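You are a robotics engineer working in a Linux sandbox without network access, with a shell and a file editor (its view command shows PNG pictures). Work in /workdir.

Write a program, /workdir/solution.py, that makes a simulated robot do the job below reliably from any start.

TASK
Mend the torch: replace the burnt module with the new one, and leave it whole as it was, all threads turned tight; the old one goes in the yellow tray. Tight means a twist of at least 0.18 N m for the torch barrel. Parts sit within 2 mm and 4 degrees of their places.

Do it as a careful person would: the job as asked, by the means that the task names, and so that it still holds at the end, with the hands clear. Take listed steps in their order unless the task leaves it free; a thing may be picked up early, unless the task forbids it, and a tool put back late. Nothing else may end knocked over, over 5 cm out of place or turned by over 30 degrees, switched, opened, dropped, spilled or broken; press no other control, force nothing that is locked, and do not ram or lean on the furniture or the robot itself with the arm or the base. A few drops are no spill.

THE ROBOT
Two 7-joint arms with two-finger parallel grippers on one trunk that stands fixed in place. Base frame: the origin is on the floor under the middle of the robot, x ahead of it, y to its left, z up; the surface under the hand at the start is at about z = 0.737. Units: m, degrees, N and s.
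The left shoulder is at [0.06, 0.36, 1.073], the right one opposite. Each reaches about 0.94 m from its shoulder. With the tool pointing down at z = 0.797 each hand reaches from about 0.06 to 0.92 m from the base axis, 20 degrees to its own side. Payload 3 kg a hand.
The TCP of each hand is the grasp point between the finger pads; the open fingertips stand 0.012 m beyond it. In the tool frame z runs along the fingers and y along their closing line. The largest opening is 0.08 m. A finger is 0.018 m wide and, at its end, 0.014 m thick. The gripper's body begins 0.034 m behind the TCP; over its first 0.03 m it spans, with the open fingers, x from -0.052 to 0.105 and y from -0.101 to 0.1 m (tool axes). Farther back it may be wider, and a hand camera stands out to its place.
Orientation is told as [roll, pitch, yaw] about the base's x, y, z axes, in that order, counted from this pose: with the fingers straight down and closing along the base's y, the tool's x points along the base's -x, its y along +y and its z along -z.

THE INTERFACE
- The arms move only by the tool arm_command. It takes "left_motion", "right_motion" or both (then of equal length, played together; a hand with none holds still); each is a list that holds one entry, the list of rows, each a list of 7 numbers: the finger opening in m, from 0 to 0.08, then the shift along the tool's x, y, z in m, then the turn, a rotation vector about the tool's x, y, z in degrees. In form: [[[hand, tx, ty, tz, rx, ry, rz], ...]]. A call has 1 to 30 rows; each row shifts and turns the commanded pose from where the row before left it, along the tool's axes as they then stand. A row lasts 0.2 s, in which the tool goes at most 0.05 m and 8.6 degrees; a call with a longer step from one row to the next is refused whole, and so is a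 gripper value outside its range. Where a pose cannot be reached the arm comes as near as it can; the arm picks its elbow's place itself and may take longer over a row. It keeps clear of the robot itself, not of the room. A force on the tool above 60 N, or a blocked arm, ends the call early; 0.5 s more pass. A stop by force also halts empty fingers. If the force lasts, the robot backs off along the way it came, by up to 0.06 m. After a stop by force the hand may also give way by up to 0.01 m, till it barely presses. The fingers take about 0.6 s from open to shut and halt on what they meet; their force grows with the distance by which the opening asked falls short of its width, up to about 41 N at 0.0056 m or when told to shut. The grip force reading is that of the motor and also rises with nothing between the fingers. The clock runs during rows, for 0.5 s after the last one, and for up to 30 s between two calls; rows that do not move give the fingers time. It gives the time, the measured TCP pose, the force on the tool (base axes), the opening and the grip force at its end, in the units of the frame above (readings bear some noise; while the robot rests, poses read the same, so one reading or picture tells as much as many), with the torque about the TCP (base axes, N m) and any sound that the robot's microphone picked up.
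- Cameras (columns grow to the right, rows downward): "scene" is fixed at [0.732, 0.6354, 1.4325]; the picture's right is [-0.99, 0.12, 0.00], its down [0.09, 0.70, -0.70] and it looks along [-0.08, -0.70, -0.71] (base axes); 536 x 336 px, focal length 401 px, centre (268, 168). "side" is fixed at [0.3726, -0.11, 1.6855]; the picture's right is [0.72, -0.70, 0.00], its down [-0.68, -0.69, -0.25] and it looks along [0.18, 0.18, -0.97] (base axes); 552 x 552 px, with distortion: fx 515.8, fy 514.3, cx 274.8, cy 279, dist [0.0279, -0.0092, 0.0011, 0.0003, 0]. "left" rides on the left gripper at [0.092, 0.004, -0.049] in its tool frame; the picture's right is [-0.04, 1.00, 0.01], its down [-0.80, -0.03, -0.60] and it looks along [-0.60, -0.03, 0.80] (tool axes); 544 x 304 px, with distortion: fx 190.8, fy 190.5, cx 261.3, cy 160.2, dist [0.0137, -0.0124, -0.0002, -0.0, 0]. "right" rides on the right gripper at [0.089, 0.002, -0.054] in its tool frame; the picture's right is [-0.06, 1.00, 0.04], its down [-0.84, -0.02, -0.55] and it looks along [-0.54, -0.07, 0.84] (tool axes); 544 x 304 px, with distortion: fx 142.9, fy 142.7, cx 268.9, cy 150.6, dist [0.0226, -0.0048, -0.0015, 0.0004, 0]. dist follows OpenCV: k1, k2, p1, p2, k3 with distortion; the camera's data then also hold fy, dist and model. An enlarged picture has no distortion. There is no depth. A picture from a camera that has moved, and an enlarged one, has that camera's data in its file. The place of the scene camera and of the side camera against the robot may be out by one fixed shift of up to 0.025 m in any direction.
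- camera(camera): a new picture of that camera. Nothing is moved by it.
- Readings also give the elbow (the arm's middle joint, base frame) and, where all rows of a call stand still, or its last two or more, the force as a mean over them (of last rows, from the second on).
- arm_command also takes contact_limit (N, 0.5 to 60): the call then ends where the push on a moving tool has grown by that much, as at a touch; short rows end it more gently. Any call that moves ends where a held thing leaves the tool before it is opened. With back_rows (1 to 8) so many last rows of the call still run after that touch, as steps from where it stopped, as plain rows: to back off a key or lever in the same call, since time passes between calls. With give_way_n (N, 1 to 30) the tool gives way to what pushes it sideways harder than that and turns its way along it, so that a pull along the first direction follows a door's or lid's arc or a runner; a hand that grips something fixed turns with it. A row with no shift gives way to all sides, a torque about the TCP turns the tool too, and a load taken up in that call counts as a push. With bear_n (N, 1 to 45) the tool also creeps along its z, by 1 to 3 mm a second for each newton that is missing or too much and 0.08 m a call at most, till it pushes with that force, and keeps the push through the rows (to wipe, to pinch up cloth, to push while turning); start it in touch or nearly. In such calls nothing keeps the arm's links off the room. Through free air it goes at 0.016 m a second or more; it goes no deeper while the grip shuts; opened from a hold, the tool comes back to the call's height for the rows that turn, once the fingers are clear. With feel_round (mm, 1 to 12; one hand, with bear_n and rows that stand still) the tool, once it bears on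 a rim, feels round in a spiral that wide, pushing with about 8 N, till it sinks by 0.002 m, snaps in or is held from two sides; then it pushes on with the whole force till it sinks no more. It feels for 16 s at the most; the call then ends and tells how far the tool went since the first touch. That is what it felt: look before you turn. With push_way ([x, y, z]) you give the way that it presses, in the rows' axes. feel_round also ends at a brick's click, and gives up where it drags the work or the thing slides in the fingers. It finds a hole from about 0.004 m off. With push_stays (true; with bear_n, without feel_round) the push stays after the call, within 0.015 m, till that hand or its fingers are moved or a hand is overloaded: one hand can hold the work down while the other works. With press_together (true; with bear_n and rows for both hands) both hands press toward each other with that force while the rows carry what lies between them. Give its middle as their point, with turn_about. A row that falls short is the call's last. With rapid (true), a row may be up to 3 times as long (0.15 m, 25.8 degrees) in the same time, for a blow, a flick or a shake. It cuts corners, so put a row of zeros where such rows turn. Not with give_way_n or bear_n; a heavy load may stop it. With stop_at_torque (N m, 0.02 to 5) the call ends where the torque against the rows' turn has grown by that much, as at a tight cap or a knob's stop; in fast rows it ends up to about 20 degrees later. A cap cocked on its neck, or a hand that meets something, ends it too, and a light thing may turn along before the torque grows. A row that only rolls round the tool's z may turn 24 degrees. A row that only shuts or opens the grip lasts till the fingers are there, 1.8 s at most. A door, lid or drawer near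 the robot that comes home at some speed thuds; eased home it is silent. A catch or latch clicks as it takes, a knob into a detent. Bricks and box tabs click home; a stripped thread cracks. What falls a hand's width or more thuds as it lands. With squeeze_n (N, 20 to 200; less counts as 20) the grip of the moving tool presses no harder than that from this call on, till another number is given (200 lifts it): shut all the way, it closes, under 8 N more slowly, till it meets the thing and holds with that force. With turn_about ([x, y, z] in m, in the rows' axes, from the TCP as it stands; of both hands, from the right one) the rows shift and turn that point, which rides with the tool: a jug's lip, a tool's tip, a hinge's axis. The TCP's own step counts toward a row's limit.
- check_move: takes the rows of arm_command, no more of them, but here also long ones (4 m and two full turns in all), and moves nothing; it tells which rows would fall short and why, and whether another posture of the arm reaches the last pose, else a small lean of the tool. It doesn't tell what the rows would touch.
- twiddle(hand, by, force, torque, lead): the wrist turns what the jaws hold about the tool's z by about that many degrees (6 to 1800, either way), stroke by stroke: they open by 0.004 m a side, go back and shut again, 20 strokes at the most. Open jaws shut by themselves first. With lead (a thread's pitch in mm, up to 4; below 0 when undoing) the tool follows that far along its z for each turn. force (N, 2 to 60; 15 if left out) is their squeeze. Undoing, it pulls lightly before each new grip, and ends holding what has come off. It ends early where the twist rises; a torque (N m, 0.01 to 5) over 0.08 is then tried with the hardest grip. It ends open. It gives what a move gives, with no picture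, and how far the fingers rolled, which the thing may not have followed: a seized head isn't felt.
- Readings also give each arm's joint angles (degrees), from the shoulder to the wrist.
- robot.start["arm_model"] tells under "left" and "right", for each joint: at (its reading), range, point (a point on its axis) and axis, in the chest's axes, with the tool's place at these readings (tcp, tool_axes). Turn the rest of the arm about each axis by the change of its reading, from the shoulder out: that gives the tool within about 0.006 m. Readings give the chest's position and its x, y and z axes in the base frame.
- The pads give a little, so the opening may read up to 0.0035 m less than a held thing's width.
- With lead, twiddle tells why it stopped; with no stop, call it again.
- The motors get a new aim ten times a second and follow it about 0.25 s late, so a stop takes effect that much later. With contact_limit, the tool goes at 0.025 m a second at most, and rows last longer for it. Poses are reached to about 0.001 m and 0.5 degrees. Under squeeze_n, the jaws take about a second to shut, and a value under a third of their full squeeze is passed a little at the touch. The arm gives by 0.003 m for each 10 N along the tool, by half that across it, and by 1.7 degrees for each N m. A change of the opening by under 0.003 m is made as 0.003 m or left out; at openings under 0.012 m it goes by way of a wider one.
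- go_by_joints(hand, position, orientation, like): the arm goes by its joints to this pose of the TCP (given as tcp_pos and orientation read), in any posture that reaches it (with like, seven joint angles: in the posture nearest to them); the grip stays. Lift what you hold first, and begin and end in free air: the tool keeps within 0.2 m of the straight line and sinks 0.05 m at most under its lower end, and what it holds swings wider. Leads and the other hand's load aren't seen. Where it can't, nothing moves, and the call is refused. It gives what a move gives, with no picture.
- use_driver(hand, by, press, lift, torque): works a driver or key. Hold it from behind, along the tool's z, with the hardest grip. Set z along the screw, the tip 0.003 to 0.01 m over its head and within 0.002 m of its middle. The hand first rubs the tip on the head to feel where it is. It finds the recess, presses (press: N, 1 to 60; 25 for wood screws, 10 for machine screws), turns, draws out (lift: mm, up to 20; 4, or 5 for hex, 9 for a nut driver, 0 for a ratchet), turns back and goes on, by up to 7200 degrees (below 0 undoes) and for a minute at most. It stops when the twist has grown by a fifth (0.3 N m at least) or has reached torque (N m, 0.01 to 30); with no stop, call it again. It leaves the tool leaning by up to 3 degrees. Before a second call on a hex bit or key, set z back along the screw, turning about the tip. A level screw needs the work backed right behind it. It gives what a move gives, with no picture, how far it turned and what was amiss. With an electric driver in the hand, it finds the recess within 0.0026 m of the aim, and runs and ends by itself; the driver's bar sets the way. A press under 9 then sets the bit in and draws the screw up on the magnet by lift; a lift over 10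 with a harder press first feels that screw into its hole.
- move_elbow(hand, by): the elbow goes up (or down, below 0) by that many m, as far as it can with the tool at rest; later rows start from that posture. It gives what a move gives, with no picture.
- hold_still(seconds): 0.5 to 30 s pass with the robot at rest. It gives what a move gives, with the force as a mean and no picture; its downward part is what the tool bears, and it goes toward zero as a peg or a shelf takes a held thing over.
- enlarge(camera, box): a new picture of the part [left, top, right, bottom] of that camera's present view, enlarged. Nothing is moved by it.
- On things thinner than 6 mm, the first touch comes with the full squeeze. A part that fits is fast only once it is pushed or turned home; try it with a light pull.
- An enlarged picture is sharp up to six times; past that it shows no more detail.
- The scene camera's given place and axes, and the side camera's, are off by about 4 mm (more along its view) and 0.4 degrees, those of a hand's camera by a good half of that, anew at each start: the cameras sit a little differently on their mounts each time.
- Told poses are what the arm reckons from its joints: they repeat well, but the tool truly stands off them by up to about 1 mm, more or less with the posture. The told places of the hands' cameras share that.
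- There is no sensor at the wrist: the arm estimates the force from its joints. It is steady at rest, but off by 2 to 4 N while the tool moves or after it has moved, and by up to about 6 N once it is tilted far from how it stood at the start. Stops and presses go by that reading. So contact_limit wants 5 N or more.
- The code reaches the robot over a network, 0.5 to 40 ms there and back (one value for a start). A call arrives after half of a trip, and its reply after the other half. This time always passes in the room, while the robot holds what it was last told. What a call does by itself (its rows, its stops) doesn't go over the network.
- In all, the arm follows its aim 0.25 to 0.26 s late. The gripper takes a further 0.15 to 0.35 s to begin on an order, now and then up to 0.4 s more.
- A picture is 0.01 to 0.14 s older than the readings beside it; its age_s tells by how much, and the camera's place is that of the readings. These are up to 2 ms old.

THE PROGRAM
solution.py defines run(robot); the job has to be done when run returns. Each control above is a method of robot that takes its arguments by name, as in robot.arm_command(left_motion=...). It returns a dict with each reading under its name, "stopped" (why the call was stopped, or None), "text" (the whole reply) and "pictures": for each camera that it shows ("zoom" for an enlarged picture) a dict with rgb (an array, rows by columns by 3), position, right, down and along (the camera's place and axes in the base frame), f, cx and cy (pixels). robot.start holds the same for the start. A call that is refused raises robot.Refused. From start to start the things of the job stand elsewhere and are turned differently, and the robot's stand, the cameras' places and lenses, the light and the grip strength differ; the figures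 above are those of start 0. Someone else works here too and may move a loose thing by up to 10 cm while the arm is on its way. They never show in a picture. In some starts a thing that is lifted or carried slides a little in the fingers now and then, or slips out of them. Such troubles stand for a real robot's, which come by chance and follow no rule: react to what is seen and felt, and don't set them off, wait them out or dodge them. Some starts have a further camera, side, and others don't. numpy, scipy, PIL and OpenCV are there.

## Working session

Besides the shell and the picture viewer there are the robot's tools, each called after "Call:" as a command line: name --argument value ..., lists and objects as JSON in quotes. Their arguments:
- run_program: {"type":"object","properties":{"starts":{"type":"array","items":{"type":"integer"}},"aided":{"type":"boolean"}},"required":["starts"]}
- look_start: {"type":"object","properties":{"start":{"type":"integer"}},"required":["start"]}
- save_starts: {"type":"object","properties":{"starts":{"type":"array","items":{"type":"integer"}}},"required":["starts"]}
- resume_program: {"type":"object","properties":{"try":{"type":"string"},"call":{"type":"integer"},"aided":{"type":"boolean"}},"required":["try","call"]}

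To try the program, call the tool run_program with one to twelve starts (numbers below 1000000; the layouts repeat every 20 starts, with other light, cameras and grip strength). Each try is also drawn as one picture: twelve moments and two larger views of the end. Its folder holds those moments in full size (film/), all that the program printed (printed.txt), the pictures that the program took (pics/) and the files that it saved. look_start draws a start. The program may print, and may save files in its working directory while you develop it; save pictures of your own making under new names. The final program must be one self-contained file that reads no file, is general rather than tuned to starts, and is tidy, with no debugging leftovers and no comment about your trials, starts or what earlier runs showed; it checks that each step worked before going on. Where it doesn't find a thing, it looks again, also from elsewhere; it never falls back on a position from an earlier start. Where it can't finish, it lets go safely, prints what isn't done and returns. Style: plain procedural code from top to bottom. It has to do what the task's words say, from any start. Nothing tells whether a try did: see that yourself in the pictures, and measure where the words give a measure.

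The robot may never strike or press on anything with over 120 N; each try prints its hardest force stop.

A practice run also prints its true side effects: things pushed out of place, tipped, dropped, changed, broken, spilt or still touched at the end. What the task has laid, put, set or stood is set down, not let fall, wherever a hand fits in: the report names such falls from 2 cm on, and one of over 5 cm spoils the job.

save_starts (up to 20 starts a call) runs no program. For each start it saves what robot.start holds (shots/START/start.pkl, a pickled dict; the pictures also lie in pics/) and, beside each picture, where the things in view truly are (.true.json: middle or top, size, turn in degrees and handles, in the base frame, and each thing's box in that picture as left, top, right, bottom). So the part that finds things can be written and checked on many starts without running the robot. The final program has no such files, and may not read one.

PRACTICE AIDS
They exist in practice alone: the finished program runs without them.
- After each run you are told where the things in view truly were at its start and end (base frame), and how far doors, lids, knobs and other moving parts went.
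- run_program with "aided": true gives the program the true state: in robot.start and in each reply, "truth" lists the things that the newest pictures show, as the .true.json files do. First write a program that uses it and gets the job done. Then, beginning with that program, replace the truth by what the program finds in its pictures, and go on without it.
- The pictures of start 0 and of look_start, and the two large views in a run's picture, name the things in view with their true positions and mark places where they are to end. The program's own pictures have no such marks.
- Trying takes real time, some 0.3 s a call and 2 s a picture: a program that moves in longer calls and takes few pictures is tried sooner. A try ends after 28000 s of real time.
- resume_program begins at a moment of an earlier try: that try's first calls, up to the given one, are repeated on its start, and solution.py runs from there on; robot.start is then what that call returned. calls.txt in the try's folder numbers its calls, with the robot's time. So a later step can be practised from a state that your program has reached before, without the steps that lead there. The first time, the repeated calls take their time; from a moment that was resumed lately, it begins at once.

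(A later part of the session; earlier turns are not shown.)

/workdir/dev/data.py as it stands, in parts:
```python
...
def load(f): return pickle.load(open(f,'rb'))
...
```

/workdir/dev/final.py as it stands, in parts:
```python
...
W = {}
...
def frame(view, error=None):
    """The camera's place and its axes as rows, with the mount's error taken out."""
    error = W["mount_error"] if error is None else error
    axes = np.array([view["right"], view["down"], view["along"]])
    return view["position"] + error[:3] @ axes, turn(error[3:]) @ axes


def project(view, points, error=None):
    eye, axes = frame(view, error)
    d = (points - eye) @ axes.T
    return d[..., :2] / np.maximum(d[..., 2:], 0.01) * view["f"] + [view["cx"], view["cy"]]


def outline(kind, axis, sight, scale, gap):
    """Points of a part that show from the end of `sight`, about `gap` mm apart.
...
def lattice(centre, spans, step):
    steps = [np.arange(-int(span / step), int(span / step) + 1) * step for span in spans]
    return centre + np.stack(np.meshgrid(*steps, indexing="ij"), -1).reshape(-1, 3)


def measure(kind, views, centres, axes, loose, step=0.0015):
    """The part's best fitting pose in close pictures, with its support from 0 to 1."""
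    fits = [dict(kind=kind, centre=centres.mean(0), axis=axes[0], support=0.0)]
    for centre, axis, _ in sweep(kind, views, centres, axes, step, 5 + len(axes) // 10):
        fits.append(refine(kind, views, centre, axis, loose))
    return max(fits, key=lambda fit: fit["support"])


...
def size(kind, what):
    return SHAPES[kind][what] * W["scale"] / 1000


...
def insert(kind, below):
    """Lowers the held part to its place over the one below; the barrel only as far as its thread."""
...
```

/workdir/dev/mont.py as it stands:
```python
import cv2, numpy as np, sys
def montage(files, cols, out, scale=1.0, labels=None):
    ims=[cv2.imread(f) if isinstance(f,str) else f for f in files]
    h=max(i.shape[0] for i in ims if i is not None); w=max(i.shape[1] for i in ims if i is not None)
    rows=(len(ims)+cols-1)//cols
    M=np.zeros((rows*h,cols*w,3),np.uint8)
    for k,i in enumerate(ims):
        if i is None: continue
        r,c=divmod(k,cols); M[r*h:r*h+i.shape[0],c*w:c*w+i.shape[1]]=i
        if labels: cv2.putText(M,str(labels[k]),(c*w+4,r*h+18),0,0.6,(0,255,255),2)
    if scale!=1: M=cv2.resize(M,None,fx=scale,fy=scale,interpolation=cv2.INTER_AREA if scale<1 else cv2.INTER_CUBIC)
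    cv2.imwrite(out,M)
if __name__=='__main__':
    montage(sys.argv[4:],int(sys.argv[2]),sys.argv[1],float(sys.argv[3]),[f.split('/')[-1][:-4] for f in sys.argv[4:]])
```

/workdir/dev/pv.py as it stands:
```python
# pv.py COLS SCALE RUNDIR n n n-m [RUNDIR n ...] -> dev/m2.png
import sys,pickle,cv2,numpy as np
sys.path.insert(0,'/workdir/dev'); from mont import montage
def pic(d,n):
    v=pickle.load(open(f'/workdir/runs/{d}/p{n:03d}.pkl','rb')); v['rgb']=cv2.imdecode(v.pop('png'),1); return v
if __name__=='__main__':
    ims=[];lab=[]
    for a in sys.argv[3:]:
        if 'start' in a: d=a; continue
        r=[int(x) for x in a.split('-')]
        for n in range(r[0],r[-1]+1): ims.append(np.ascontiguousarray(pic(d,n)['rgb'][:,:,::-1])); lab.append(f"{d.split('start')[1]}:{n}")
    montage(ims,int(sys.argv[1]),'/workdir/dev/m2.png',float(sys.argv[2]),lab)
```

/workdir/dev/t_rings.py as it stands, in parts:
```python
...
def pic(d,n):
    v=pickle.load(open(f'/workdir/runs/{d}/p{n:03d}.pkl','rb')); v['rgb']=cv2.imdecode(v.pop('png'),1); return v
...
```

Call:
run_program --starts '[0,1,2,4,5,6,7,9]' --aided true

```text
start 0: the program ran to its end; ended at 1882 s after 1065 calls; force stops 0; side effects: hl lens on the floor; picture: runs/032_start0/film.png
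truly, at the start (base frame, m): new module middle [0.529, -0.153, 0.751], turned -42.0 degrees; torch reflector middle [0.627, 0.13, 0.817], turned -88.0 degrees; torch lens middle [0.627, 0.13, 0.835], turned -88.0 degrees; torch barrel middle [0.627, 0.13, 0.814], turned 71.0 degrees; yellow tray top [0.636, -0.053, 0.741], turned -92.0 degrees; tumbler middle [0.553, 0.271, 0.783], turned 91.0 degrees; wire middle [0.536, 0.52, 0.829], turned to 0.0 degrees (shut 0.0, open 80.0); wire middle [0.537, 0.52, 0.805], turned to -0.0 degrees (shut 0.0, open 80.0); wire middle [0.535, 0.548, 0.829], turned to 0.0 degrees (shut 0.0, open 80.0); red lock peg middle [0.539, 0.492, 0.758], turned -88.0 degrees; tea jar middle [0.652, 0.528, 0.788], turned -178.0 degrees; wire middle [0.536, 0.548, 0.805], turned to -0.0 degrees (shut 0.0, open 80.0); wire middle [0.534, 0.576, 0.829], turned to 0.0 degrees (shut 0.0, open 80.0); thick yellow wire middle [0.538, 0.52, 0.767], turned -88.0 degrees; wire middle [0.535, 0.576, 0.805], turned to -0.0 degrees (shut 0.0, open 80.0); thick grey wire middle [0.537, 0.548, 0.767], turned -88.0 degrees
truly, at the end (base frame, m): 
truly, parts that move: wire turns from 0 (shut) to 80 (open) degrees: 0 at the start, 0 to 0 on the way, 0 at the end; wire turns from 0 (shut) to 80 (open) degrees: -0 at the start, -0 to -0 on the way, -0 at the end; wire turns from 0 (shut) to 80 (open) degrees: 0 at the start, 0 to 0 on the way, 0 at the end; wire turns from 0 (shut) to 80 (open) degrees: -0 at the start, -0 to -0 on the way, -0 at the end; wire turns from 0 (shut) to 80 (open) degrees: 0 at the start, 0 to 0 on the way, 0 at the end; wire turns from 0 (shut) to 80 (open) degrees: -0 at the start, -0 to -0 on the way, -0 at the end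; wire turns from 0 (shut) to 80 (open) degrees: 0 at the start, 0 to 0 on the way, 0 at the end; flat brown box left side turns from 90 (shut) to 0 (open) degrees: 0 at the start, 0 to 0 on the way, 0 at the end
Trouble: staged: the held thing left the tool
Trouble: the lens was not found
Trouble: the lens was not found
Trouble: the lens was not found
Trouble: the lens was not found
Trouble: the lens was not found
Trouble: the lens was not found
Trouble: the lens was not found
Trouble: the lens was not found
Trouble: the lens was not found
Not done: the torch is not closed tight over the new module.
Not done: the new module was not seen in its place.
Not done: the reflector was not seen in its place.
Not done: the lens was not seen in its place.
Not done: the burnt module was not seen in the tray.

start 1: the program ran to its end; ended at 1639 s after 964 calls; force stops 0; side effects: hl reflector on the floor; picture: runs/032_start1/film.png
truly, at the start (base frame, m): new module middle [0.495, -0.078, 0.753], turned -49.0 degrees; torch reflector middle [0.436, 0.067, 0.818], turned -92.0 degrees; torch lens middle [0.436, 0.067, 0.836], turned -92.0 degrees; torch barrel middle [0.436, 0.067, 0.814], turned -92.0 degrees; yellow tray top [0.331, 0.05, 0.743], turned 180.0 degrees; wire middle [0.38, 0.463, 0.83], turned to -0.0 degrees (shut 0.0, open 80.0); wire middle [0.379, 0.463, 0.806], turned to -0.0 degrees (shut 0.0, open 80.0); wire middle [0.381, 0.491, 0.83], turned to -0.0 degrees (shut 0.0, open 80.0); red lock peg middle [0.376, 0.435, 0.76], turned -92.0 degrees; wire middle [0.38, 0.491, 0.806], turned to -0.0 degrees (shut 0.0, open 80.0); torch case middle [0.436, 0.067, 0.769], turned -92.0 degrees; wire middle [0.382, 0.519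, 0.83], turned to -0.0 degrees (shut 0.0, open 80.0); thick yellow wire middle [0.378, 0.463, 0.769], turned -92.0 degrees; wire middle [0.381, 0.519, 0.806], turned to -0.0 degrees (shut 0.0, open 80.0); thick grey wire middle [0.379, 0.491, 0.769], turned -92.0 degrees; wire middle [0.383, 0.547, 0.83], turned to -0.0 degrees (shut 0.0, open 80.0)
truly, at the end (base frame, m): new module middle [0.495, -0.078, 0.753], turned -49.0 degrees; torch reflector middle [0.332, 0.248, 0.021], turned -127.0 degrees; torch lens middle [0.374, -0.089, 0.748], turned -102.0 degrees; torch barrel middle [0.436, 0.227, 0.77], turned -6.0 degrees; burnt module middle [0.436, 0.068, 0.799], turned -91.0 degrees; yellow tray top [0.331, 0.05, 0.743], turned 180.0 degrees; torch case middle [0.436, 0.068, 0.769], turned -92.0 degrees; leaflet middle [0.644, -0.001, 0.872], turned -93.0 degrees; yellow tray middle [0.331, 0.05, 0.751], turned 180.0 degrees; flat brown box back wall middle [0.403, -0.51, 0.741], turned to -0.0 degrees (shut 90.0, open 0.0); flat brown box middle [0.399, -0.614, 0.741], turned -2.0 degrees; flat brown box left back ear middle [0.286, -0.506, 0.741], turned to 0.0 degrees (shut 90.0, open 0.0); flat brown box left side middle [0.281, -0.609, 0.741], turned to 0.0 degrees (shut 90.0, open 0.0); flat brown box lid middle [0.407, -0.412, 0.741], turned to 0.0 degrees (shut 90.0, open 0.0); flat brown box front wall middle [0.395, -0.717, 0.741], turned to -0.0 degrees (shut 90.0, open 0.0); flat brown box left lid wing middle [0.299, -0.405, 0.741], turned to 0.0 degrees (shut 90.0, open 0.0)
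truly, parts that move: wire turns from 0 (shut) to 80 (open) degrees: -0 at the start, -0 to -0 on the way, -0 at the end; wire turns from 0 (shut) to 80 (open) degrees: -0 at the start, -0 to -0 on the way, -0 at the end; wire turns from 0 (shut) to 80 (open) degrees: -0 at the start, -0 to -0 on the way, -0 at the end; wire turns from 0 (shut) to 80 (open) degrees: -0 at the start, -0 to -0 on the way, -0 at the end; wire turns from 0 (shut) to 80 (open) degrees: -0 at the start, -0 to -0 on the way, -0 at the end; wire turns from 0 (shut) to 80 (open) degrees: -0 at the start, -0 to -0 on the way, -0 at the end; wire turns from 0 (shut) to 80 (open) degrees: -0 at the start, -0 to -0 on the way, -0 at the end; flat brown box back wall turns from 90 (shut) to 0 (open) degrees: -0 at the start, -0 to -0 on the way, -0 at the end
Trouble: the new module was not found
Trouble: the new module was not found
Trouble: the new module was not found
Trouble: staged: the held thing left the tool
Trouble: the reflector was not found
Trouble: the reflector was not found
Trouble: the reflector was not found
Trouble: the reflector was not found
Trouble: the reflector was not found
Trouble: the reflector was not found
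Not done: the torch is not closed tight over the new module.
Not done: the new module was not seen in its place.
Not done: the reflector was not seen in its place.
Not done: the lens was not seen in its place.
Not done: the burnt module was not seen in the tray.

start 2: the program ran to its end; ended at 814 s after 480 calls; force stops 0; side effects: none; picture: runs/032_start2/film.png
truly, at the start (base frame, m): new module middle [0.462, -0.194, 0.749], turned -83.0 degrees; torch reflector middle [0.555, 0.093, 0.815], turned -96.0 degrees; torch lens middle [0.555, 0.093, 0.832], turned -96.0 degrees; torch barrel middle [0.555, 0.093, 0.81], turned -96.0 degrees; burnt module middle [0.555, 0.093, 0.795], turned -96.0 degrees; yellow tray top [0.433, 0.061, 0.738], turned -137.0 degrees; plastic cup middle [0.637, 0.3, 0.8], turned 115.0 degrees; tea jar middle [0.495, 0.294, 0.785], turned 145.0 degrees; wire middle [0.52, 0.496, 0.817], turned to 0.0 degrees (shut 0.0, open 80.0); wire middle [0.522, 0.521, 0.817], turned to 0.0 degrees (shut 0.0, open 80.0); wire middle [0.525, 0.547, 0.817], turned to 0.0 degrees (shut 0.0, open 80.0); red lock peg middle [0.519, 0.471, 0.754], turned -96.0 degrees; torch case middle [0.555, 0.093, 0.765], turned -96.0 degrees; thick yellow wire middle [0.521, 0.496, 0.762], turned -96.0 degrees; flat brown box lid flap middle [0.505, -0.29, 0.736], turned to 0.0 degrees (shut 90.0, open 0.0); wire middle [0.528, 0.572, 0.817], turned to 0.0 degrees (shut 0.0, open 80.0)
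truly, at the end (base frame, m): new module middle [0.555, 0.093, 0.795], turned -1.0 degrees; torch reflector middle [0.556, 0.093, 0.815], turned -118.0 degrees; torch lens middle [0.556, 0.094, 0.832], turned -118.0 degrees; torch barrel middle [0.555, 0.093, 0.81], turned 138.0 degrees; burnt module middle [0.429, 0.06, 0.753], turned -104.0 degrees; yellow tray top [0.433, 0.061, 0.738], turned -137.0 degrees; torch case middle [0.555, 0.093, 0.765], turned -95.0 degrees; leaflet middle [0.758, -0.054, 0.867], turned -86.0 degrees; yellow tray middle [0.433, 0.061, 0.745], turned -137.0 degrees; tea jar middle [0.495, 0.294, 0.785], turned 145.0 degrees; plastic cup middle [0.637, 0.3, 0.8], turned 115.0 degrees; flat brown box left side middle [0.357, -0.571, 0.736], turned to 0.0 degrees (shut 90.0, open 0.0); flat brown box left back ear middle [0.368, -0.469, 0.736], turned to 0.0 degrees (shut 90.0, open 0.0); flat brown box middle [0.474, -0.584, 0.736], turned -6.0 degrees; flat brown box left front ear middle [0.346, -0.676, 0.736], turned to -0.0 degrees (shut 90.0, open 0.0); flat brown box back wall middle [0.485, -0.481, 0.736], turned to -0.0 degrees (shut 90.0, open 0.0)
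truly, parts that move: wire turns from 0 (shut) to 80 (open) degrees: 0 at the start, 0 to 0 on the way, 0 at the end; wire turns from 0 (shut) to 80 (open) degrees: 0 at the start, 0 to 0 on the way, 0 at the end; wire turns from 0 (shut) to 80 (open) degrees: 0 at the start, 0 to 0 on the way, 0 at the end; flat brown box lid flap turns from 90 (shut) to 0 (open) degrees: 0 at the start, 0 to 0 on the way, 0 at the end; wire turns from 0 (shut) to 80 (open) degrees: 0 at the start, 0 to 0 on the way, 0 at the end; flat brown box left side turns from 90 (shut) to 0 (open) degrees: 0 at the start, 0 to 0 on the way, 0 at the end; wire turns from 0 (shut) to 80 (open) degrees: 0 at the start, 0 to 0 on the way, 0 at the end; flat brown box left back ear turns from 90 (shut) to 0 (open) degrees: 0 at the start, 0 to 0 on the way, 0 at the end
Trouble: the new module was not found
Trouble: staged: the held thing left the tool
The torch is mended and the burnt module is in the tray.

start 4: the program ran to its end; ended at 600 s after 384 calls; force stops 0; side effects: none; picture: runs/032_start4/film.png
truly, at the start (base frame, m): new module middle [0.39, -0.236, 0.744], turned -28.0 degrees; torch reflector middle [0.463, 0.007, 0.804], turned -97.0 degrees; torch lens middle [0.463, 0.007, 0.819], turned -97.0 degrees; torch barrel middle [0.463, 0.007, 0.8], turned -97.0 degrees; yellow tray top [0.354, -0.073, 0.735], turned 146.0 degrees; leaflet middle [0.636, -0.039, 0.863], turned -96.0 degrees; tea jar middle [0.736, -0.394, 0.781], turned -27.0 degrees; flat brown box right lid wing middle [0.506, -0.479, 0.732], turned to 0.0 degrees (shut 90.0, open 0.0); torch case middle [0.463, 0.007, 0.758], turned -97.0 degrees; flat brown box lid flap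 middle [0.408, -0.376, 0.732], turned to 0.0 degrees (shut 90.0, open 0.0); tumbler middle [0.562, 0.355, 0.777], turned -140.0 degrees; flat brown box lid middle [0.398, -0.469, 0.732], turned to 0.0 degrees (shut 90.0, open 0.0); wire middle [0.437, 0.406, 0.821], turned to -0.0 degrees (shut 0.0, open 80.0); flat brown box right back ear middle [0.503, -0.581, 0.732], turned to 0.0 degrees (shut 90.0, open 0.0); wire middle [0.436, 0.406, 0.798], turned to 0.0 degrees (shut 0.0, open 80.0); wire middle [0.44, 0.434, 0.821], turned to -0.0 degrees (shut 0.0, open 80.0)
truly, at the end (base frame, m): new module middle [0.463, 0.007, 0.786], turned 1.0 degrees; torch reflector middle [0.464, 0.007, 0.804], turned -105.0 degrees; torch lens middle [0.463, 0.007, 0.819], turned -104.0 degrees; torch barrel middle [0.463, 0.008, 0.8], turned -44.0 degrees; burnt module middle [0.355, -0.076, 0.748], turned -53.0 degrees; yellow tray top [0.354, -0.074, 0.735], turned 146.0 degrees; leaflet middle [0.636, -0.039, 0.863], turned -96.0 degrees; torch case middle [0.463, 0.008, 0.758], turned -96.0 degrees; yellow tray middle [0.354, -0.074, 0.742], turned 146.0 degrees; flat brown box back wall middle [0.386, -0.566, 0.732], turned to -0.0 degrees (shut 90.0, open 0.0); flat brown box left back ear middle [0.269, -0.553, 0.732], turned to 0.0 degrees (shut 90.0, open 0.0); flat brown box lid middle [0.398, -0.469, 0.732], turned to 0.0 degrees (shut 90.0, open 0.0); flat brown box middle [0.374, -0.669, 0.732], turned -7.0 degrees; flat brown box left lid wing middle [0.29, -0.453, 0.732], turned to 0.0 degrees (shut 90.0, open 0.0); flat brown box left side middle [0.257, -0.655, 0.732], turned to 0.0 degrees (shut 90.0, open 0.0); flat brown box right back ear middle [0.503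, -0.581, 0.732], turned to 0.0 degrees (shut 90.0, open 0.0)
truly, parts that move: flat brown box right lid wing turns from 90 (shut) to 0 (open) degrees: 0 at the start, 0 to 0 on the way, 0 at the end; flat brown box lid flap turns from 90 (shut) to 0 (open) degrees: 0 at the start, 0 to 0 on the way, 0 at the end; flat brown box lid turns from 90 (shut) to 0 (open) degrees: 0 at the start, 0 to 0 on the way, 0 at the end; wire turns from 0 (shut) to 80 (open) degrees: -0 at the start, -0 to -0 on the way, -0 at the end; flat brown box right back ear turns from 90 (shut) to 0 (open) degrees: 0 at the start, 0 to 0 on the way, 0 at the end; wire turns from 0 (shut) to 80 (open) degrees: 0 at the start, 0 to 0 on the way, 0 at the end; wire turns from 0 (shut) to 80 (open) degrees: -0 at the start, -0 to -0 on the way, -0 at the end; flat brown box back wall turns from 90 (shut) to 0 (open) degrees: -0 at the start, -0 to -0 on the way, -0 at the end
Trouble: staged: the held thing left the tool
The torch is mended and the burnt module is in the tray.

start 5: the program ran to its end; ended at 587 s after 367 calls; force stops 0; side effects: hl burnt was dropped, not set down; picture: runs/032_start5/film.png
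truly, at the start (base frame, m): new module middle [0.388, 0.141, 0.76], turned -121.0 degrees; torch reflector middle [0.493, 0.186, 0.824], turned -86.0 degrees; torch lens middle [0.493, 0.186, 0.84], turned -86.0 degrees; torch barrel middle [0.493, 0.186, 0.819], turned -86.0 degrees; burnt module middle [0.493, 0.186, 0.805], turned -86.0 degrees; yellow tray top [0.492, -0.012, 0.75], turned -113.0 degrees; tumbler middle [0.416, 0.406, 0.792], turned -42.0 degrees; wire middle [0.391, 0.572, 0.841], turned to 0.0 degrees (shut 0.0, open 80.0); wire middle [0.392, 0.572, 0.816], turned to 0.0 degrees (shut 0.0, open 80.0); wire middle [0.389, 0.601, 0.841], turned to 0.0 degrees (shut 0.0, open 80.0); torch case middle [0.493, 0.186, 0.775], turned -86.0 degrees; red lock peg middle [0.396, 0.543, 0.768], turned -86.0 degrees; yellow tray middle [0.492, -0.012, 0.757], turned -113.0 degrees; wire middle [0.39, 0.601, 0.816], turned to 0.0 degrees (shut 0.0, open 80.0); thick yellow wire middle [0.393, 0.572, 0.778], turned -86.0 degrees; flat brown box lid flap middle [0.507, -0.2, 0.748], turned to 0.0 degrees (shut 90.0, open 0.0)
truly, at the end (base frame, m): new module middle [0.493, 0.186, 0.805], turned -168.0 degrees; torch reflector middle [0.493, 0.187, 0.824], turned -94.0 degrees; torch lens middle [0.492, 0.187, 0.84], turned -93.0 degrees; torch barrel middle [0.493, 0.186, 0.819], turned 150.0 degrees; burnt module middle [0.49, 0.002, 0.764], turned -64.0 degrees; yellow tray top [0.492, -0.011, 0.75], turned -113.0 degrees; torch case middle [0.493, 0.186, 0.775], turned -86.0 degrees; leaflet middle [0.722, 0.184, 0.879], turned -77.0 degrees; flat brown box left front ear middle [0.415, -0.607, 0.748], turned to -0.0 degrees (shut 90.0,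 open 0.0); flat brown box left side middle [0.408, -0.502, 0.748], turned to 0.0 degrees (shut 90.0, open 0.0); tumbler middle [0.416, 0.406, 0.792], turned -42.0 degrees; yellow tray middle [0.492, -0.011, 0.757], turned -113.0 degrees; flat brown box left back ear middle [0.402, -0.4, 0.748], turned to 0.0 degrees (shut 90.0, open 0.0); flat brown box front wall middle [0.532, -0.598, 0.748], turned to -0.0 degrees (shut 90.0, open 0.0); flat brown box middle [0.526, -0.495, 0.748], turned 4.0 degrees; flat brown box wall top middle [0.534, -0.623, 0.748], turned to -0.0 degrees (shut 90.0, open 0.0)
truly, parts that move: wire turns from 0 (shut) to 80 (open) degrees: 0 at the start, 0 to 0 on the way, 0 at the end; wire turns from 0 (shut) to 80 (open) degrees: 0 at the start, 0 to 0 on the way, 0 at the end; wire turns from 0 (shut) to 80 (open) degrees: 0 at the start, 0 to 0 on the way, 0 at the end; wire turns from 0 (shut) to 80 (open) degrees: 0 at the start, 0 to 0 on the way, 0 at the end; flat brown box lid flap turns from 90 (shut) to 0 (open) degrees: 0 at the start, 0 to 0 on the way, 0 at the end; wire turns from 0 (shut) to 80 (open) degrees: 0 at the start, 0 to 0 on the way, 0 at the end; wire turns from 0 (shut) to 80 (open) degrees: 0 at the start, 0 to 0 on the way, 0 at the end; flat brown box left front ear turns from 90 (shut) to 0 (open) degrees: -0 at the start, -0 to -0 on the way, -0 at the end
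Trouble: staged: the held thing left the tool
The torch is mended and the burnt module is in the tray.

start 6: the program ran to its end; ended at 580 s after 373 calls; force stops 0; side effects: none; picture: runs/032_start6/film.png
truly, at the start (base frame, m): new module middle [0.47, -0.047, 0.744], turned 2.0 degrees; torch reflector middle [0.519, 0.051, 0.803], turned -84.0 degrees; torch lens middle [0.519, 0.051, 0.819], turned -84.0 degrees; torch barrel middle [0.519, 0.051, 0.799], turned -84.0 degrees; yellow tray top [0.402, -0.124, 0.734], turned 11.0 degrees; tumbler middle [0.594, -0.246, 0.776], turned -55.0 degrees; flat brown box lid flap middle [0.548, -0.335, 0.732], turned to 0.0 degrees (shut 90.0, open 0.0); wire middle [0.408, 0.439, 0.813], turned to -0.0 degrees (shut 0.0, open 80.0); wire middle [0.405, 0.464, 0.813], turned to -0.0 degrees (shut 0.0, open 80.0); wire middle [0.407, 0.439, 0.791], turned to 0.0 degrees (shut 0.0, open 80.0); torch case middle [0.519, 0.051, 0.758], turned -84.0 degrees; leaflet middle [0.744, 0.026, 0.863], turned -72.0 degrees; flat brown box lid middle [0.557, -0.428, 0.732], turned to 0.0 degrees (shut 90.0, open 0.0); yellow tray middle [0.402, -0.124, 0.741], turned 11.0 degrees; wire middle [0.405, 0.464, 0.791], turned to 0.0 degrees (shut 0.0, open 80.0); red lock peg middle [0.408, 0.414, 0.75], turned -84.0 degrees
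truly, at the end (base frame, m): new module middle [0.52, 0.051, 0.785], turned 87.0 degrees; torch reflector middle [0.52, 0.051, 0.803], turned -5.0 degrees; torch lens middle [0.521, 0.051, 0.819], turned -10.0 degrees; torch barrel middle [0.52, 0.051, 0.799], turned 30.0 degrees; burnt module middle [0.405, -0.126, 0.747], turned -152.0 degrees; yellow tray top [0.402, -0.124, 0.734], turned 11.0 degrees; torch case middle [0.52, 0.051, 0.758], turned -84.0 degrees; leaflet middle [0.744, 0.026, 0.863], turned -72.0 degrees; yellow tray middle [0.402, -0.124, 0.741], turned 11.0 degrees; flat brown box left back ear middle [0.45, -0.538, 0.732], turned to 0.0 degrees (shut 90.0, open 0.0); flat brown box left side middle [0.46, -0.64, 0.732], turned to 0.0 degrees (shut 90.0, open 0.0); flat brown box left lid wing middle [0.449, -0.436, 0.732], turned to 0.0 degrees (shut 90.0, open 0.0); tumbler middle [0.594, -0.246, 0.776], turned -55.0 degrees; flat brown box back wall middle [0.567, -0.526, 0.732], turned to -0.0 degrees (shut 90.0, open 0.0); flat brown box left front ear middle [0.47, -0.745, 0.732], turned to -0.0 degrees (shut 90.0, open 0.0); flat brown box middle [0.577, -0.628, 0.732], turned 6.0 degrees
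truly, parts that move: flat brown box lid flap turns from 90 (shut) to 0 (open) degrees: 0 at the start, 0 to 0 on the way, 0 at the end; wire turns from 0 (shut) to 80 (open) degrees: -0 at the start, -0 to -0 on the way, -0 at the end; wire turns from 0 (shut) to 80 (open) degrees: -0 at the start, -0 to -0 on the way, -0 at the end; wire turns from 0 (shut) to 80 (open) degrees: 0 at the start, 0 to 0 on the way, 0 at the end; flat brown box lid turns from 90 (shut) to 0 (open) degrees: 0 at the start, 0 to 0 on the way, 0 at the end; wire turns from 0 (shut) to 80 (open) degrees: 0 at the start, 0 to 0 on the way, 0 at the end; flat brown box left back ear turns from 90 (shut) to 0 (open) degrees: 0 at the start, 0 to 0 on the way, 0 at the end; flat brown box left side turns from 90 (shut) to 0 (open) degrees: 0 at the start, 0 to 0 on the way, 0 at the end
Trouble: staged: the held thing left the tool
The torch is mended and the burnt module is in the tray.

start 7: the program ran to its end; ended at 751 s after 427 calls; force stops 0; side effects: none; picture: runs/032_start7/film.png
truly, at the start (base frame, m): new module middle [0.644, -0.107, 0.762], turned 35.0 degrees; torch reflector middle [0.684, 0.092, 0.829], turned -97.0 degrees; torch lens middle [0.684, 0.091, 0.847], turned -97.0 degrees; torch barrel middle [0.684, 0.091, 0.824], turned -97.0 degrees; burnt module middle [0.684, 0.092, 0.809], turned -97.0 degrees; yellow tray top [0.554, -0.093, 0.751], turned 86.0 degrees; tumbler middle [0.558, 0.177, 0.793], turned 6.0 degrees; wire middle [0.652, 0.491, 0.838], turned to 0.0 degrees (shut 0.0, open 80.0); wire middle [0.655, 0.519, 0.838], turned to 0.0 degrees (shut 0.0, open 80.0); red lock peg middle [0.652, 0.463, 0.768],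 turned -97.0 degrees; yellow tray middle [0.554, -0.093, 0.758], turned 86.0 degrees; torch case middle [0.684, 0.091, 0.778], turned -97.0 degrees; flat brown box lid flap middle [0.629, -0.292, 0.748], turned to 0.0 degrees (shut 90.0, open 0.0); thick yellow wire middle [0.654, 0.491, 0.777], turned -97.0 degrees; wire middle [0.659, 0.546, 0.838], turned to 0.0 degrees (shut 0.0, open 80.0); flat brown box left lid wing middle [0.511, -0.369, 0.748], turned to 0.0 degrees (shut 90.0, open 0.0)
truly, at the end (base frame, m): new module middle [0.684, 0.092, 0.809], turned 14.0 degrees; torch reflector middle [0.684, 0.092, 0.829], turned -122.0 degrees; torch lens middle [0.684, 0.092, 0.847], turned -122.0 degrees; torch barrel middle [0.684, 0.091, 0.824], turned -59.0 degrees; burnt module middle [0.555, -0.092, 0.766], turned -101.0 degrees; yellow tray top [0.554, -0.093, 0.751], turned 86.0 degrees; leaflet middle [0.851, 0.03, 0.879], turned -91.0 degrees; torch case middle [0.684, 0.091, 0.778], turned -96.0 degrees; tumbler middle [0.556, 0.18, 0.793], turned 7.0 degrees; flat brown box left side middle [0.478, -0.571, 0.748], turned to 0.0 degrees (shut 90.0, open 0.0); yellow tray middle [0.554, -0.093, 0.758], turned 86.0 degrees; flat brown box left front ear middle [0.466, -0.676, 0.748], turned to -0.0 degrees (shut 90.0, open 0.0); flat brown box left back ear middle [0.49, -0.469, 0.748], turned to 0.0 degrees (shut 90.0, open 0.0); flat brown box middle [0.595, -0.584, 0.748], turned -7.0 degrees; flat brown box left lid wing middle [0.511, -0.369, 0.748], turned to 0.0 degrees (shut 90.0, open 0.0)
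truly, parts that move: wire turns from 0 (shut) to 80 (open) degrees: 0 at the start, 0 to 0 on the way, 0 at the end; wire turns from 0 (shut) to 80 (open) degrees: 0 at the start, 0 to 0 on the way, 0 at the end; flat brown box lid flap turns from 90 (shut) to 0 (open) degrees: 0 at the start, 0 to 0 on the way, 0 at the end; wire turns from 0 (shut) to 80 (open) degrees: 0 at the start, 0 to 0 on the way, 0 at the end; flat brown box left lid wing turns from 90 (shut) to 0 (open) degrees: 0 at the start, 0 to 0 on the way, 0 at the end; wire turns from 0 (shut) to 80 (open) degrees: 0 at the start, 0 to 0 on the way, 0 at the end; flat brown box left side turns from 90 (shut) to 0 (open) degrees: 0 at the start, 0 to 0 on the way, 0 at the end; wire turns from 0 (shut) to 80 (open) degrees: -0 at the start, -0 to -0 on the way, -0 at the end
Trouble: staged: the held thing left the tool
The torch is mended and the burnt module is in the tray.

start 9: the program ran to its end; ended at 599 s after 391 calls; force stops 0; side effects: none; picture: runs/032_start9/film.png
truly, at the start (base frame, m): new module middle [0.493, 0.013, 0.746], turned -25.0 degrees; torch reflector middle [0.583, 0.087, 0.814], turned -85.0 degrees; torch lens middle [0.583, 0.087, 0.832], turned -85.0 degrees; torch barrel middle [0.583, 0.087, 0.811], turned 176.0 degrees; burnt module middle [0.583, 0.087, 0.794], turned -85.0 degrees; yellow tray top [0.565, -0.095, 0.735], turned 48.0 degrees; wire middle [0.476, 0.502, 0.814], turned to -0.0 degrees (shut 0.0, open 80.0); red lock peg middle [0.478, 0.452, 0.75], turned -85.0 degrees; wire middle [0.474, 0.527, 0.814], turned to -0.0 degrees (shut 0.0, open 80.0); tumbler middle [0.732, -0.24, 0.777], turned -34.0 degrees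; thick yellow wire middle [0.477, 0.477, 0.758], turned -85.0 degrees; flat brown box lid flap middle [0.605, -0.299, 0.733], turned to 0.0 degrees (shut 90.0, open 0.0); wire middle [0.472, 0.553, 0.814], turned to -0.0 degrees (shut 0.0, open 80.0); thick grey wire middle [0.475, 0.502, 0.758], turned -85.0 degrees; flat brown box lid middle [0.613, -0.392, 0.733], turned to 0.0 degrees (shut 90.0, open 0.0); thick orange wire middle [0.473, 0.527, 0.758], turned -85.0 degrees
truly, at the end (base frame, m): new module middle [0.583, 0.087, 0.794], turned -35.0 degrees; torch reflector middle [0.582, 0.087, 0.814], turned -100.0 degrees; torch lens middle [0.582, 0.087, 0.832], turned -100.0 degrees; torch barrel middle [0.583, 0.087, 0.81], turned -35.0 degrees; burnt module middle [0.565, -0.095, 0.75], turned -142.0 degrees; yellow tray top [0.565, -0.095, 0.735], turned 48.0 degrees; torch case middle [0.583, 0.087, 0.763], turned -85.0 degrees; leaflet middle [0.788, 0.124, 0.864], turned -93.0 degrees; yellow tray middle [0.565, -0.095, 0.743], turned 48.0 degrees; flat brown box left back ear middle [0.504, -0.5, 0.733], turned to 0.0 degrees (shut 90.0, open 0.0); flat brown box left side middle [0.512, -0.603, 0.733], turned to 0.0 degrees (shut 90.0, open 0.0); flat brown box left lid wing middle [0.505, -0.398, 0.733], turned to 0.0 degrees (shut 90.0, open 0.0); flat brown box left front ear middle [0.521, -0.708, 0.733], turned to -0.0 degrees (shut 90.0, open 0.0)
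truly, parts that move: wire turns from 0 (shut) to 80 (open) degrees: -0 at the start, -0 to -0 on the way, -0 at the end; wire turns from 0 (shut) to 80 (open) degrees: -0 at the start, -0 to -0 on the way, -0 at the end; flat brown box lid flap turns from 90 (shut) to 0 (open) degrees: 0 at the start, 0 to 0 on the way, 0 at the end; wire turns from 0 (shut) to 80 (open) degrees: -0 at the start, -0 to -0 on the way, -0 at the end; flat brown box lid turns from 90 (shut) to 0 (open) degrees: 0 at the start, 0 to 0 on the way, 0 at the end; wire turns from 0 (shut) to 80 (open) degrees: -0 at the start, -0 to -0 on the way, -0 at the end; flat brown box left back ear turns from 90 (shut) to 0 (open) degrees: 0 at the start, 0 to 0 on the way, 0 at the end; flat brown box left side turns from 90 (shut) to 0 (open) degrees: 0 at the start, 0 to 0 on the way, 0 at the end
Trouble: staged: the held thing left the tool
The torch is mended and the burnt module is in the tray.
```

```bash
cd /workdir
sed -n 10,22p runs/032_start1/log.txt | cut -c1-170; echo; sed -n 10,18p runs/032_start2/log.txt | cut -c1-170; echo; grep -A22 STAGED runs/032_start7/log.txt | grep -v "find_tray\|v3 a1 \(burnt\|optics\)" | cut -c1-150
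```

```text
  49   42.4 p014 elbow [30.6, -35.8, 8.1, 153.3, 13.2, 75.8, 26.6] None
  65   55.1 p020 find_tray {'centre': array([0.32, 0.05]), 'yaw': 0, 'support': np.float64(0.7420989539813037)} true [[0.331, 0.05, 0.751], 180.0] 
  65   55.1 p020 sweep barrel 10387x1 [436.0 67.0 74.0]:0.84 [440.0 71.0 86.0]:0.61 [436.0 67.0 98.0]:0.54 [432.0 63.0 86.0]:0.49 
  71   66.4 p023 measure v3 a1 barrel sup 0.79 at [436.5 67.0 74.8] tilt 0.1 home [0.1 -0.0 -0.3] | err [0.5 0.0 0.9] true tilt 0 
  71   66.4 p023 measure v3 a1 barrel sup 0.48 at [436.5 67.0 73.8] tilt 179.9 home [0.2 -0.1 -1.3] | err [0.5 0.0 -0.2] true tilt 0 
  71   66.4 p023 sweep new module 26440x1 [496.0 -78.0 14.0]:0.87 [431.0 70.0 70.0]:0.33 [431.0 72.0 63.0]:0.31 [371.0 87.0 14.0]:0.31 
  80   80.2 p026 measure v3 a1 new module sup 0.48 at [494.8 -78.0 16.4] tilt 3.1 | err [-0.2 -0.0 3.4] true tilt 0 
  80   80.2 p026 measure v3 a300 new module sup 0.48 at [494.8 -78.0 16.4] tilt 3.1 | err [-0.2 -0.0 3.5] true tilt 0 (9s)
  80   80.2 p026 measure v3 a1 new module sup 0.32 at [498.1 -76.3 11.6] tilt 178.7 | err [3.1 1.7 -1.4] true tilt 0 
  86   99.3 p029 measure v3 a1 new module sup 0.12 at [445.8 53.5 70.9] tilt 0.5 | err [-49.2 131.5 58.0] true tilt 0 
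  86   99.3 p029 measure v3 a300 new module sup 0.36 at [429.5 71.5 86.4] tilt 158.4 home [-6.9 4.4 26.0] | err [-65.5 149.5 73.4] true tilt 0 (8s)
  86   99.3 p029 measure v3 a1 new module sup 0.09 at [429.4 71.2 91.2] tilt 19.5 home [-6.9 4.1 30.8] | err [-65.6 149.2 78.2] true tilt 0 
  94  119.1 p032 measure v3 a1 new module sup 0.09 at [376.7 90.7 5.5] tilt 5.0 | err [-118.3 168.7 -7.4] true tilt 0 

  64   49.7 p020 find_tray {'centre': array([0.43, 0.06]), 'yaw': -48, 'support': np.float64(0.7495930162430642)} true [[0.433, 0.061, 0.745], -137.0] 
  64   49.7 p020 sweep barrel 10837x1 [555.0 93.0 75.0]:0.92 [555.0 93.0 87.0]:0.73 [555.0 89.0 99.0]:0.54 [581.0 115.0 32.0]:0.42 
  70   62.9 p022 elbow [-8.1, 23.0, 36.4, 124.2, -21.6, 38.8, -101.6] None
  71   62.9 p023 measure v3 a1 barrel sup 0.65 at [555.0 92.5 75.9] tilt 0.1 home [0.2 -0.4 -0.1] | err [0.0 -0.5 0.1] true tilt 0 
  71   62.9 p023 measure v3 a1 barrel sup 0.38 at [555.0 92.6 74.8] tilt 179.8 home [0.2 -0.3 -1.1] | err [-0.0 -0.4 -0.9] true tilt 0 
  71   62.9 p023 sweep new module 27755x1 [460.0 -195.0 14.0]:0.87 [720.0 -195.0 14.0]:0.35 [442.0 118.0 14.0]:0.34 [555.0 28.0 14.0]:0.31 
  80   78.7 p026 measure v3 a1 new module sup 0.14 at [461.5 -194.8 17.0] tilt 0.4 | err [-84.5 18.2 2.2] true tilt 0 
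  80   78.7 p026 measure v3 a300 new module sup 0.21 at [463.8 -194.2 21.5] tilt 130.8 | err [-82.2 18.8 6.7] true tilt 0 (9s)
  80   78.7 p026 measure v3 a1 new module sup 0.07 at [458.0 -194.6 24.8] tilt 45.8 | err [-88.0 18.4 10.1] true tilt 0 

 338  548.0 p075 STAGED DROP barrel [0.6836, 0.1717, 0.9021]
 338  548.0 p075 PRINT Trouble: staged: the held thing left the tool
 378  584.5 p087 sweep barrel 11182x1 [682.0 186.0 32.0]:0.92 [690.0 194.0 32.0]:0.59 [694.0 182.0 32.0]:0.57 [682.0 174.0 32.0]:0.49 
 384  596.7 p090 measure v3 a1 barrel sup 0.71 at [683.7 185.9 32.3] tilt 0.1 | err [-0.3 0.9 0.3] true tilt 0 
 384  596.7 p090 measure v3 a1 barrel sup 0.37 at [683.7 185.8 30.9] tilt 179.9 | err [-0.3 0.8 -1.1] true tilt 0 
 384  596.7 p090 sweep optics 28053x1 [684.0 92.0 79.0]:0.92 [682.0 89.0 87.0]:0.71 [687.0 94.0 92.0]:0.52 [679.0 92.0 94.0]:0.50 
 391  606.8 p093 look_round ['burnt module', 'barrel', 'optics', 'new module'] (4s)
 393  606.8 p093 best_pose barrel [684.0 186.0 47.0] [0.0 0.0 -40.0] unreach 4 
 395  611.4 p094 measure v1 a1 barrel sup 0.85 at [683.8 185.7 31.9] tilt 0.2 | err [-0.2 0.7 -0.1] true tilt 0 
 397  614.5 p095 measure v1 a1 barrel sup 0.83 at [683.6 185.8 32.2] tilt 0.1 | err [-0.4 0.8 0.2] true tilt 0 
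 398  616.4 p095 shut_on barrel dw -0.2 
 400  618.5 p096 measure v1 a7 HELD barrel sup 0.85 at [683.6 185.7 60.9] tilt 0.2 | err [0.6 0.7 -0.1] true tilt 0 
 400  618.5 p096 check_hold in hand [0.1 0.4 14.8] lean -0.1 
 402  622.2 p096 move carry top 172 end 172 
 403  622.2 p097 measure v1 a7 HELD barrel sup 0.88 at [684.6 91.3 157.1] tilt 0.4 home [0.2 -0.6 79.8] | err [0.6 0.3 0.1] true tilt 0 
 403  622.2 p097 check_hold in hand [-0.0 0.4 14.6] lean -0.1 
 408  633.1 p097 lower high 7.3 F [-2.7, -0.9, -0.1] 
 411  636.8 p097 shut_on barrel dw -0.5 
```

```bash
cd /workdir && cat > dev/overlay.py <<'E'
# overlay.py RUNDIR N KIND : re-examines pictures N-2..N from the true place and draws the fit -> dev/m.png
import sys; sys.path.insert(0,'/workdir/dev')
from t_rings import *
NAME={'barrel':'torch barrel','optics':'torch reflector','reflector':'torch reflector','lens':'torch lens'}
d,n,kind=sys.argv[1],int(sys.argv[2]),sys.argv[3]
V=[pic(d,k) for k in (n-2,n-1,n)]; F.W.update(V[0]['W']); c=np.array(V[-1]['truth'][NAME.get(kind,kind)]['centre'])
f=F.measure(kind,V,F.lattice(c,[.016,.016,.01],.002),[F.UP],[.01,.01,.01,.2],.002); print(((f['centre']-c)*1e3).round(1),f['axis'].round(2),round(f['support'],2))
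ims=[]
for v in V:
    g=F.measure(kind,[v],F.lattice(c,[.012,.012,0],.0015),[F.UP],[.01,.01,.0005,.02]); print(v['pose'].round(3),'age',v.get('age_s'),((g['centre']-c)*1e3).round(1),round(g['support'],2))
    o,w,s=F.outline(kind,f['axis'],F.frame(v)[0]-f['centre'],F.W['scale'],1.5); u=F.project(v,c).astype(int); k=int(2.2*F.size(kind,'radius')*v['f']/np.linalg.norm(v['position']-c)); z=170/k
    im=cv2.resize(cv2.getRectSubPix(v['rgb'],(2*k,2*k),(u[0]-.5,u[1]-.5)),(340,340),interpolation=cv2.INTER_CUBIC)[:,:,::-1].copy()
    for p,t in zip((F.project(v,f['centre']+o)-u+k+.5)*z,s): cv2.circle(im,(int(p[0]),int(p[1])),1,(0,0,255) if t=='edge' else (255,0,0),-1)
    ims.append(im)
montage(ims,3,'/workdir/dev/m.png',1,['']*3)
E
python3 dev/overlay.py 032_start1 26 "new module"; grep "v3 a1 new module sup 0.[4-9].*tilt [0-9]\.. " runs/032_start1/log.txt | cut -c1-130 | head; python3 - <<'E'
import pickle,glob
last=None
for f in sorted(glob.glob('/workdir/runs/032_start7/p*.pkl')):
    v=pickle.load(open(f,'rb')); c=v['truth'].get('tumbler',{}).get('centre')
    if c!=last: print(f[-8:],c,v['pose'].round(3)); last=c
E
```

```text
[-0.3  0.1  3. ] [-0.05 -0.01  1.  ] 0.49
[ 4.960e-01 -7.800e-02  1.014e+00 -2.000e-01  2.000e-01 -1.449e+02] age 0.11 [-1.4  0.4  0. ] 0.8
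[  0.497  -0.078   1.024   0.1    -0.2   -60.2  ] age 0.106 [-0.5 -0.7  0.1] 0.8
[ 0.496 -0.078  0.991 -0.1    0.2   25.   ] age 0.092 [0.8 0.4 0.2] 0.81
  80   80.2 p026 measure v3 a1 new module sup 0.48 at [494.8 -78.0 16.4] tilt 3.1 | err [-0.2 -0.0 3.4] true tilt 0 
 162  246.6 p056 measure v3 a1 new module sup 0.49 at [494.8 -78.0 16.1] tilt 4.6 | err [-0.2 0.0 3.2] true tilt 0 
 232  384.5 p083 measure v3 a1 new module sup 0.48 at [493.2 -78.0 10.4] tilt 0.7 | err [-1.8 0.0 -2.6] true tilt 0 
 302  516.2 p110 measure v3 a1 new module sup 0.53 at [493.3 -77.7 11.7] tilt 2.0 | err [-1.7 0.3 -1.2] true tilt 0 
 438  713.5 p136 measure v3 a1 new module sup 0.50 at [495.2 -79.5 10.8] tilt 5.0 | err [0.2 -1.5 -2.2] true tilt 0 
p001.pkl [0.765, 0.449, 0.793] [ 0.66   0.24   1.076  0.    20.1   -5.1  ]
p002.pkl [0.558, 0.177, 0.793] [ 0.499  0.119  1.077  0.    19.9   -4.9  ]
p007.pkl [0.765, 0.449, 0.793] [  0.684   0.211   1.045  -0.1    -0.4   -80.6  ]
p013.pkl [0.558, 0.177, 0.793] [ 7.130e-01  3.320e-01  1.058e+00  1.000e-01  4.900e+00 -1.149e+02]
p020.pkl [0.765, 0.449, 0.793] [ 0.723  0.132  1.057  0.    14.8   55.1  ]
p024.pkl [0.558, 0.177, 0.793] [ 6.440e-01 -1.080e-01  8.770e-01  0.000e+00  1.000e-01 -1.451e+02]
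p027.pkl [0.765, 0.449, 0.793] [  0.683   0.092   0.885  -0.1    -0.2   -19.5  ]
p041.pkl [0.558, 0.177, 0.793] [ 5.640e-01  3.200e-02  7.880e-01  2.000e-01 -1.000e-01 -1.196e+02]
p045.pkl [0.765, 0.449, 0.793] [0.684 0.092 0.845 0.1   0.    5.1  ]
p048.pkl [0.558, 0.177, 0.793] [ 0.556 -0.091  1.022 -0.1    0.1    0.2  ]
p053.pkl [0.765, 0.449, 0.793] [ 6.84e-01  9.10e-02  8.64e-01  0.00e+00  1.00e-01 -1.45e+02]
p056.pkl [0.558, 0.177, 0.793] [ 0.644 -0.107  0.845  0.2    0.1   -0.1  ]
p059.pkl [0.765, 0.449, 0.793] [  0.678   0.095   0.977  -0.2   -19.6   -19.9  ]
p061.pkl [0.557, 0.178, 0.793] [  0.675   0.095   1.044   0.1   -20.2   -20.2  ]
p063.pkl [0.765, 0.449, 0.793] [ 0.689  0.09   0.883 -0.1   -0.2   25.2  ]
p066.pkl [0.556, 0.18, 0.793] [ 5.640e-01  3.100e-02  8.430e-01  2.000e-01 -1.000e-01 -1.202e+02]
p069.pkl [0.765, 0.449, 0.793] [  0.684   0.091   0.856   0.2    -0.3   -20.1  ]
p077.pkl [0.556, 0.18, 0.793] [   0.714    0.331    1.058    0.3      4.7   -114.8  ]
p084.pkl [0.765, 0.449, 0.793] [ 0.724  0.132  1.057 -0.2   14.9   54.7  ]
p085.pkl [0.556, 0.18, 0.793] [ 0.556 -0.092  1.003  0.1   -0.1   25.4  ]
p088.pkl [0.765, 0.449, 0.793] [   0.683    0.184    0.894    0.2     -0.3   -145.2  ]
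```

View /workdir/dev/m.png

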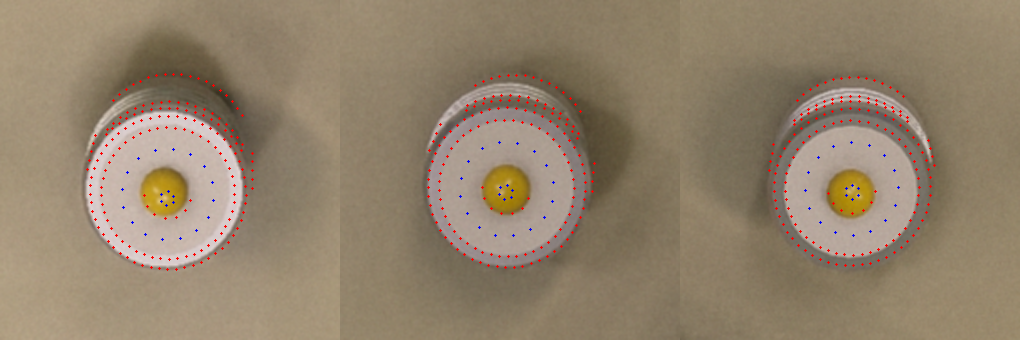

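```bash
cd /workdir
grep "p05[5-9]\|p06[0-4]" runs/032_start7/log.txt | cut -c1-165; python3 dev/pv.py 3 0.7 032_start7 56-61
```

```text
 248  329.0 p055 measure v3 a1 seat sup 0.59 at [684.3 91.9 47.3] tilt 0.0 home [0.4 -0.0 -0.2] | err [0.3 -0.1 16.3] true tilt 0 
 250  329.0 p055 best_pose new module [644.0 -107.0 24.0] [0.0 0.0 0.0] unreach 2 
 252  332.6 p056 measure v1 a1 new module sup 0.90 at [644.5 -106.7 15.0] tilt 0.1 | err [0.5 0.3 0.0] true tilt 0 
 254  336.4 p057 measure v1 a1 new module sup 0.56 at [644.6 -106.7 14.8] tilt 0.0 | err [0.6 0.3 -0.2] true tilt 0 
 255  338.0 p057 shut_on new module dw -1.0 
 257  340.1 p058 measure v1 a7 HELD new module sup 0.50 at [651.5 -106.2 51.5] tilt 20.9 | err [7.5 0.8 7.5] true tilt 0 
 257  340.1 p058 check_hold in hand [-7.0 0.4 1.4] lean -21.2 
 258  344.1 p058 move carry top 231 end 231 
 259  344.1 p059 measure v1 a7 HELD new module sup 0.54 at [686.4 92.1 233.7] tilt 1.6 home [2.1 0.2 171.6] | err [5.4 -1.9 11.7] true tilt 19 
 259  344.1 p059 check_hold in hand [-9.5 0.0 -0.3] lean -21.2 
 265  363.5 p059 lower high 17.2 F [0.4, 1.2, 1.0] 
 268  370.7 p060 measure v1 a7 HELD new module sup 0.49 at [685.0 93.1 260.8] tilt 1.5 home [0.7 1.1 198.8] | err [4.0 -0.9 10.9] true tilt 20 
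 268  370.7 p060 check_hold in hand [-9.6 -0.0 0.3] lean -21.4 
 275  393.8 p060 lower high 14.5 F [-0.1, 0.0, 1.1] 
 278  400.8 p061 measure v1 a7 HELD new module sup 0.49 at [684.4 91.9 289.2] tilt 19.7 home [0.0 0.0 227.1] | err [6.4 -2.1 0.2] true tilt 20 
 278  400.8 p061 check_hold in hand [-6.5 0.1 10.7] lean -39.9 
 285  427.4 p061 lower high 2.7 F [0.8, -0.7, 1.0] 
 288  434.4 p062 measure v1 a7 HELD new module sup 0.50 at [679.5 95.0 285.8] tilt 46.4 home [-4.9 3.1 223.7] | err [2.5 0.0 -2.2] true tilt 20 
 288  434.4 p062 check_hold in hand [-6.2 0.2 10.6] lean -40.0 
 293  459.1 p062 lower high 5.6 F [1.2, 0.6, 2.2] 
 294  477.2 p062 FEEL None
```

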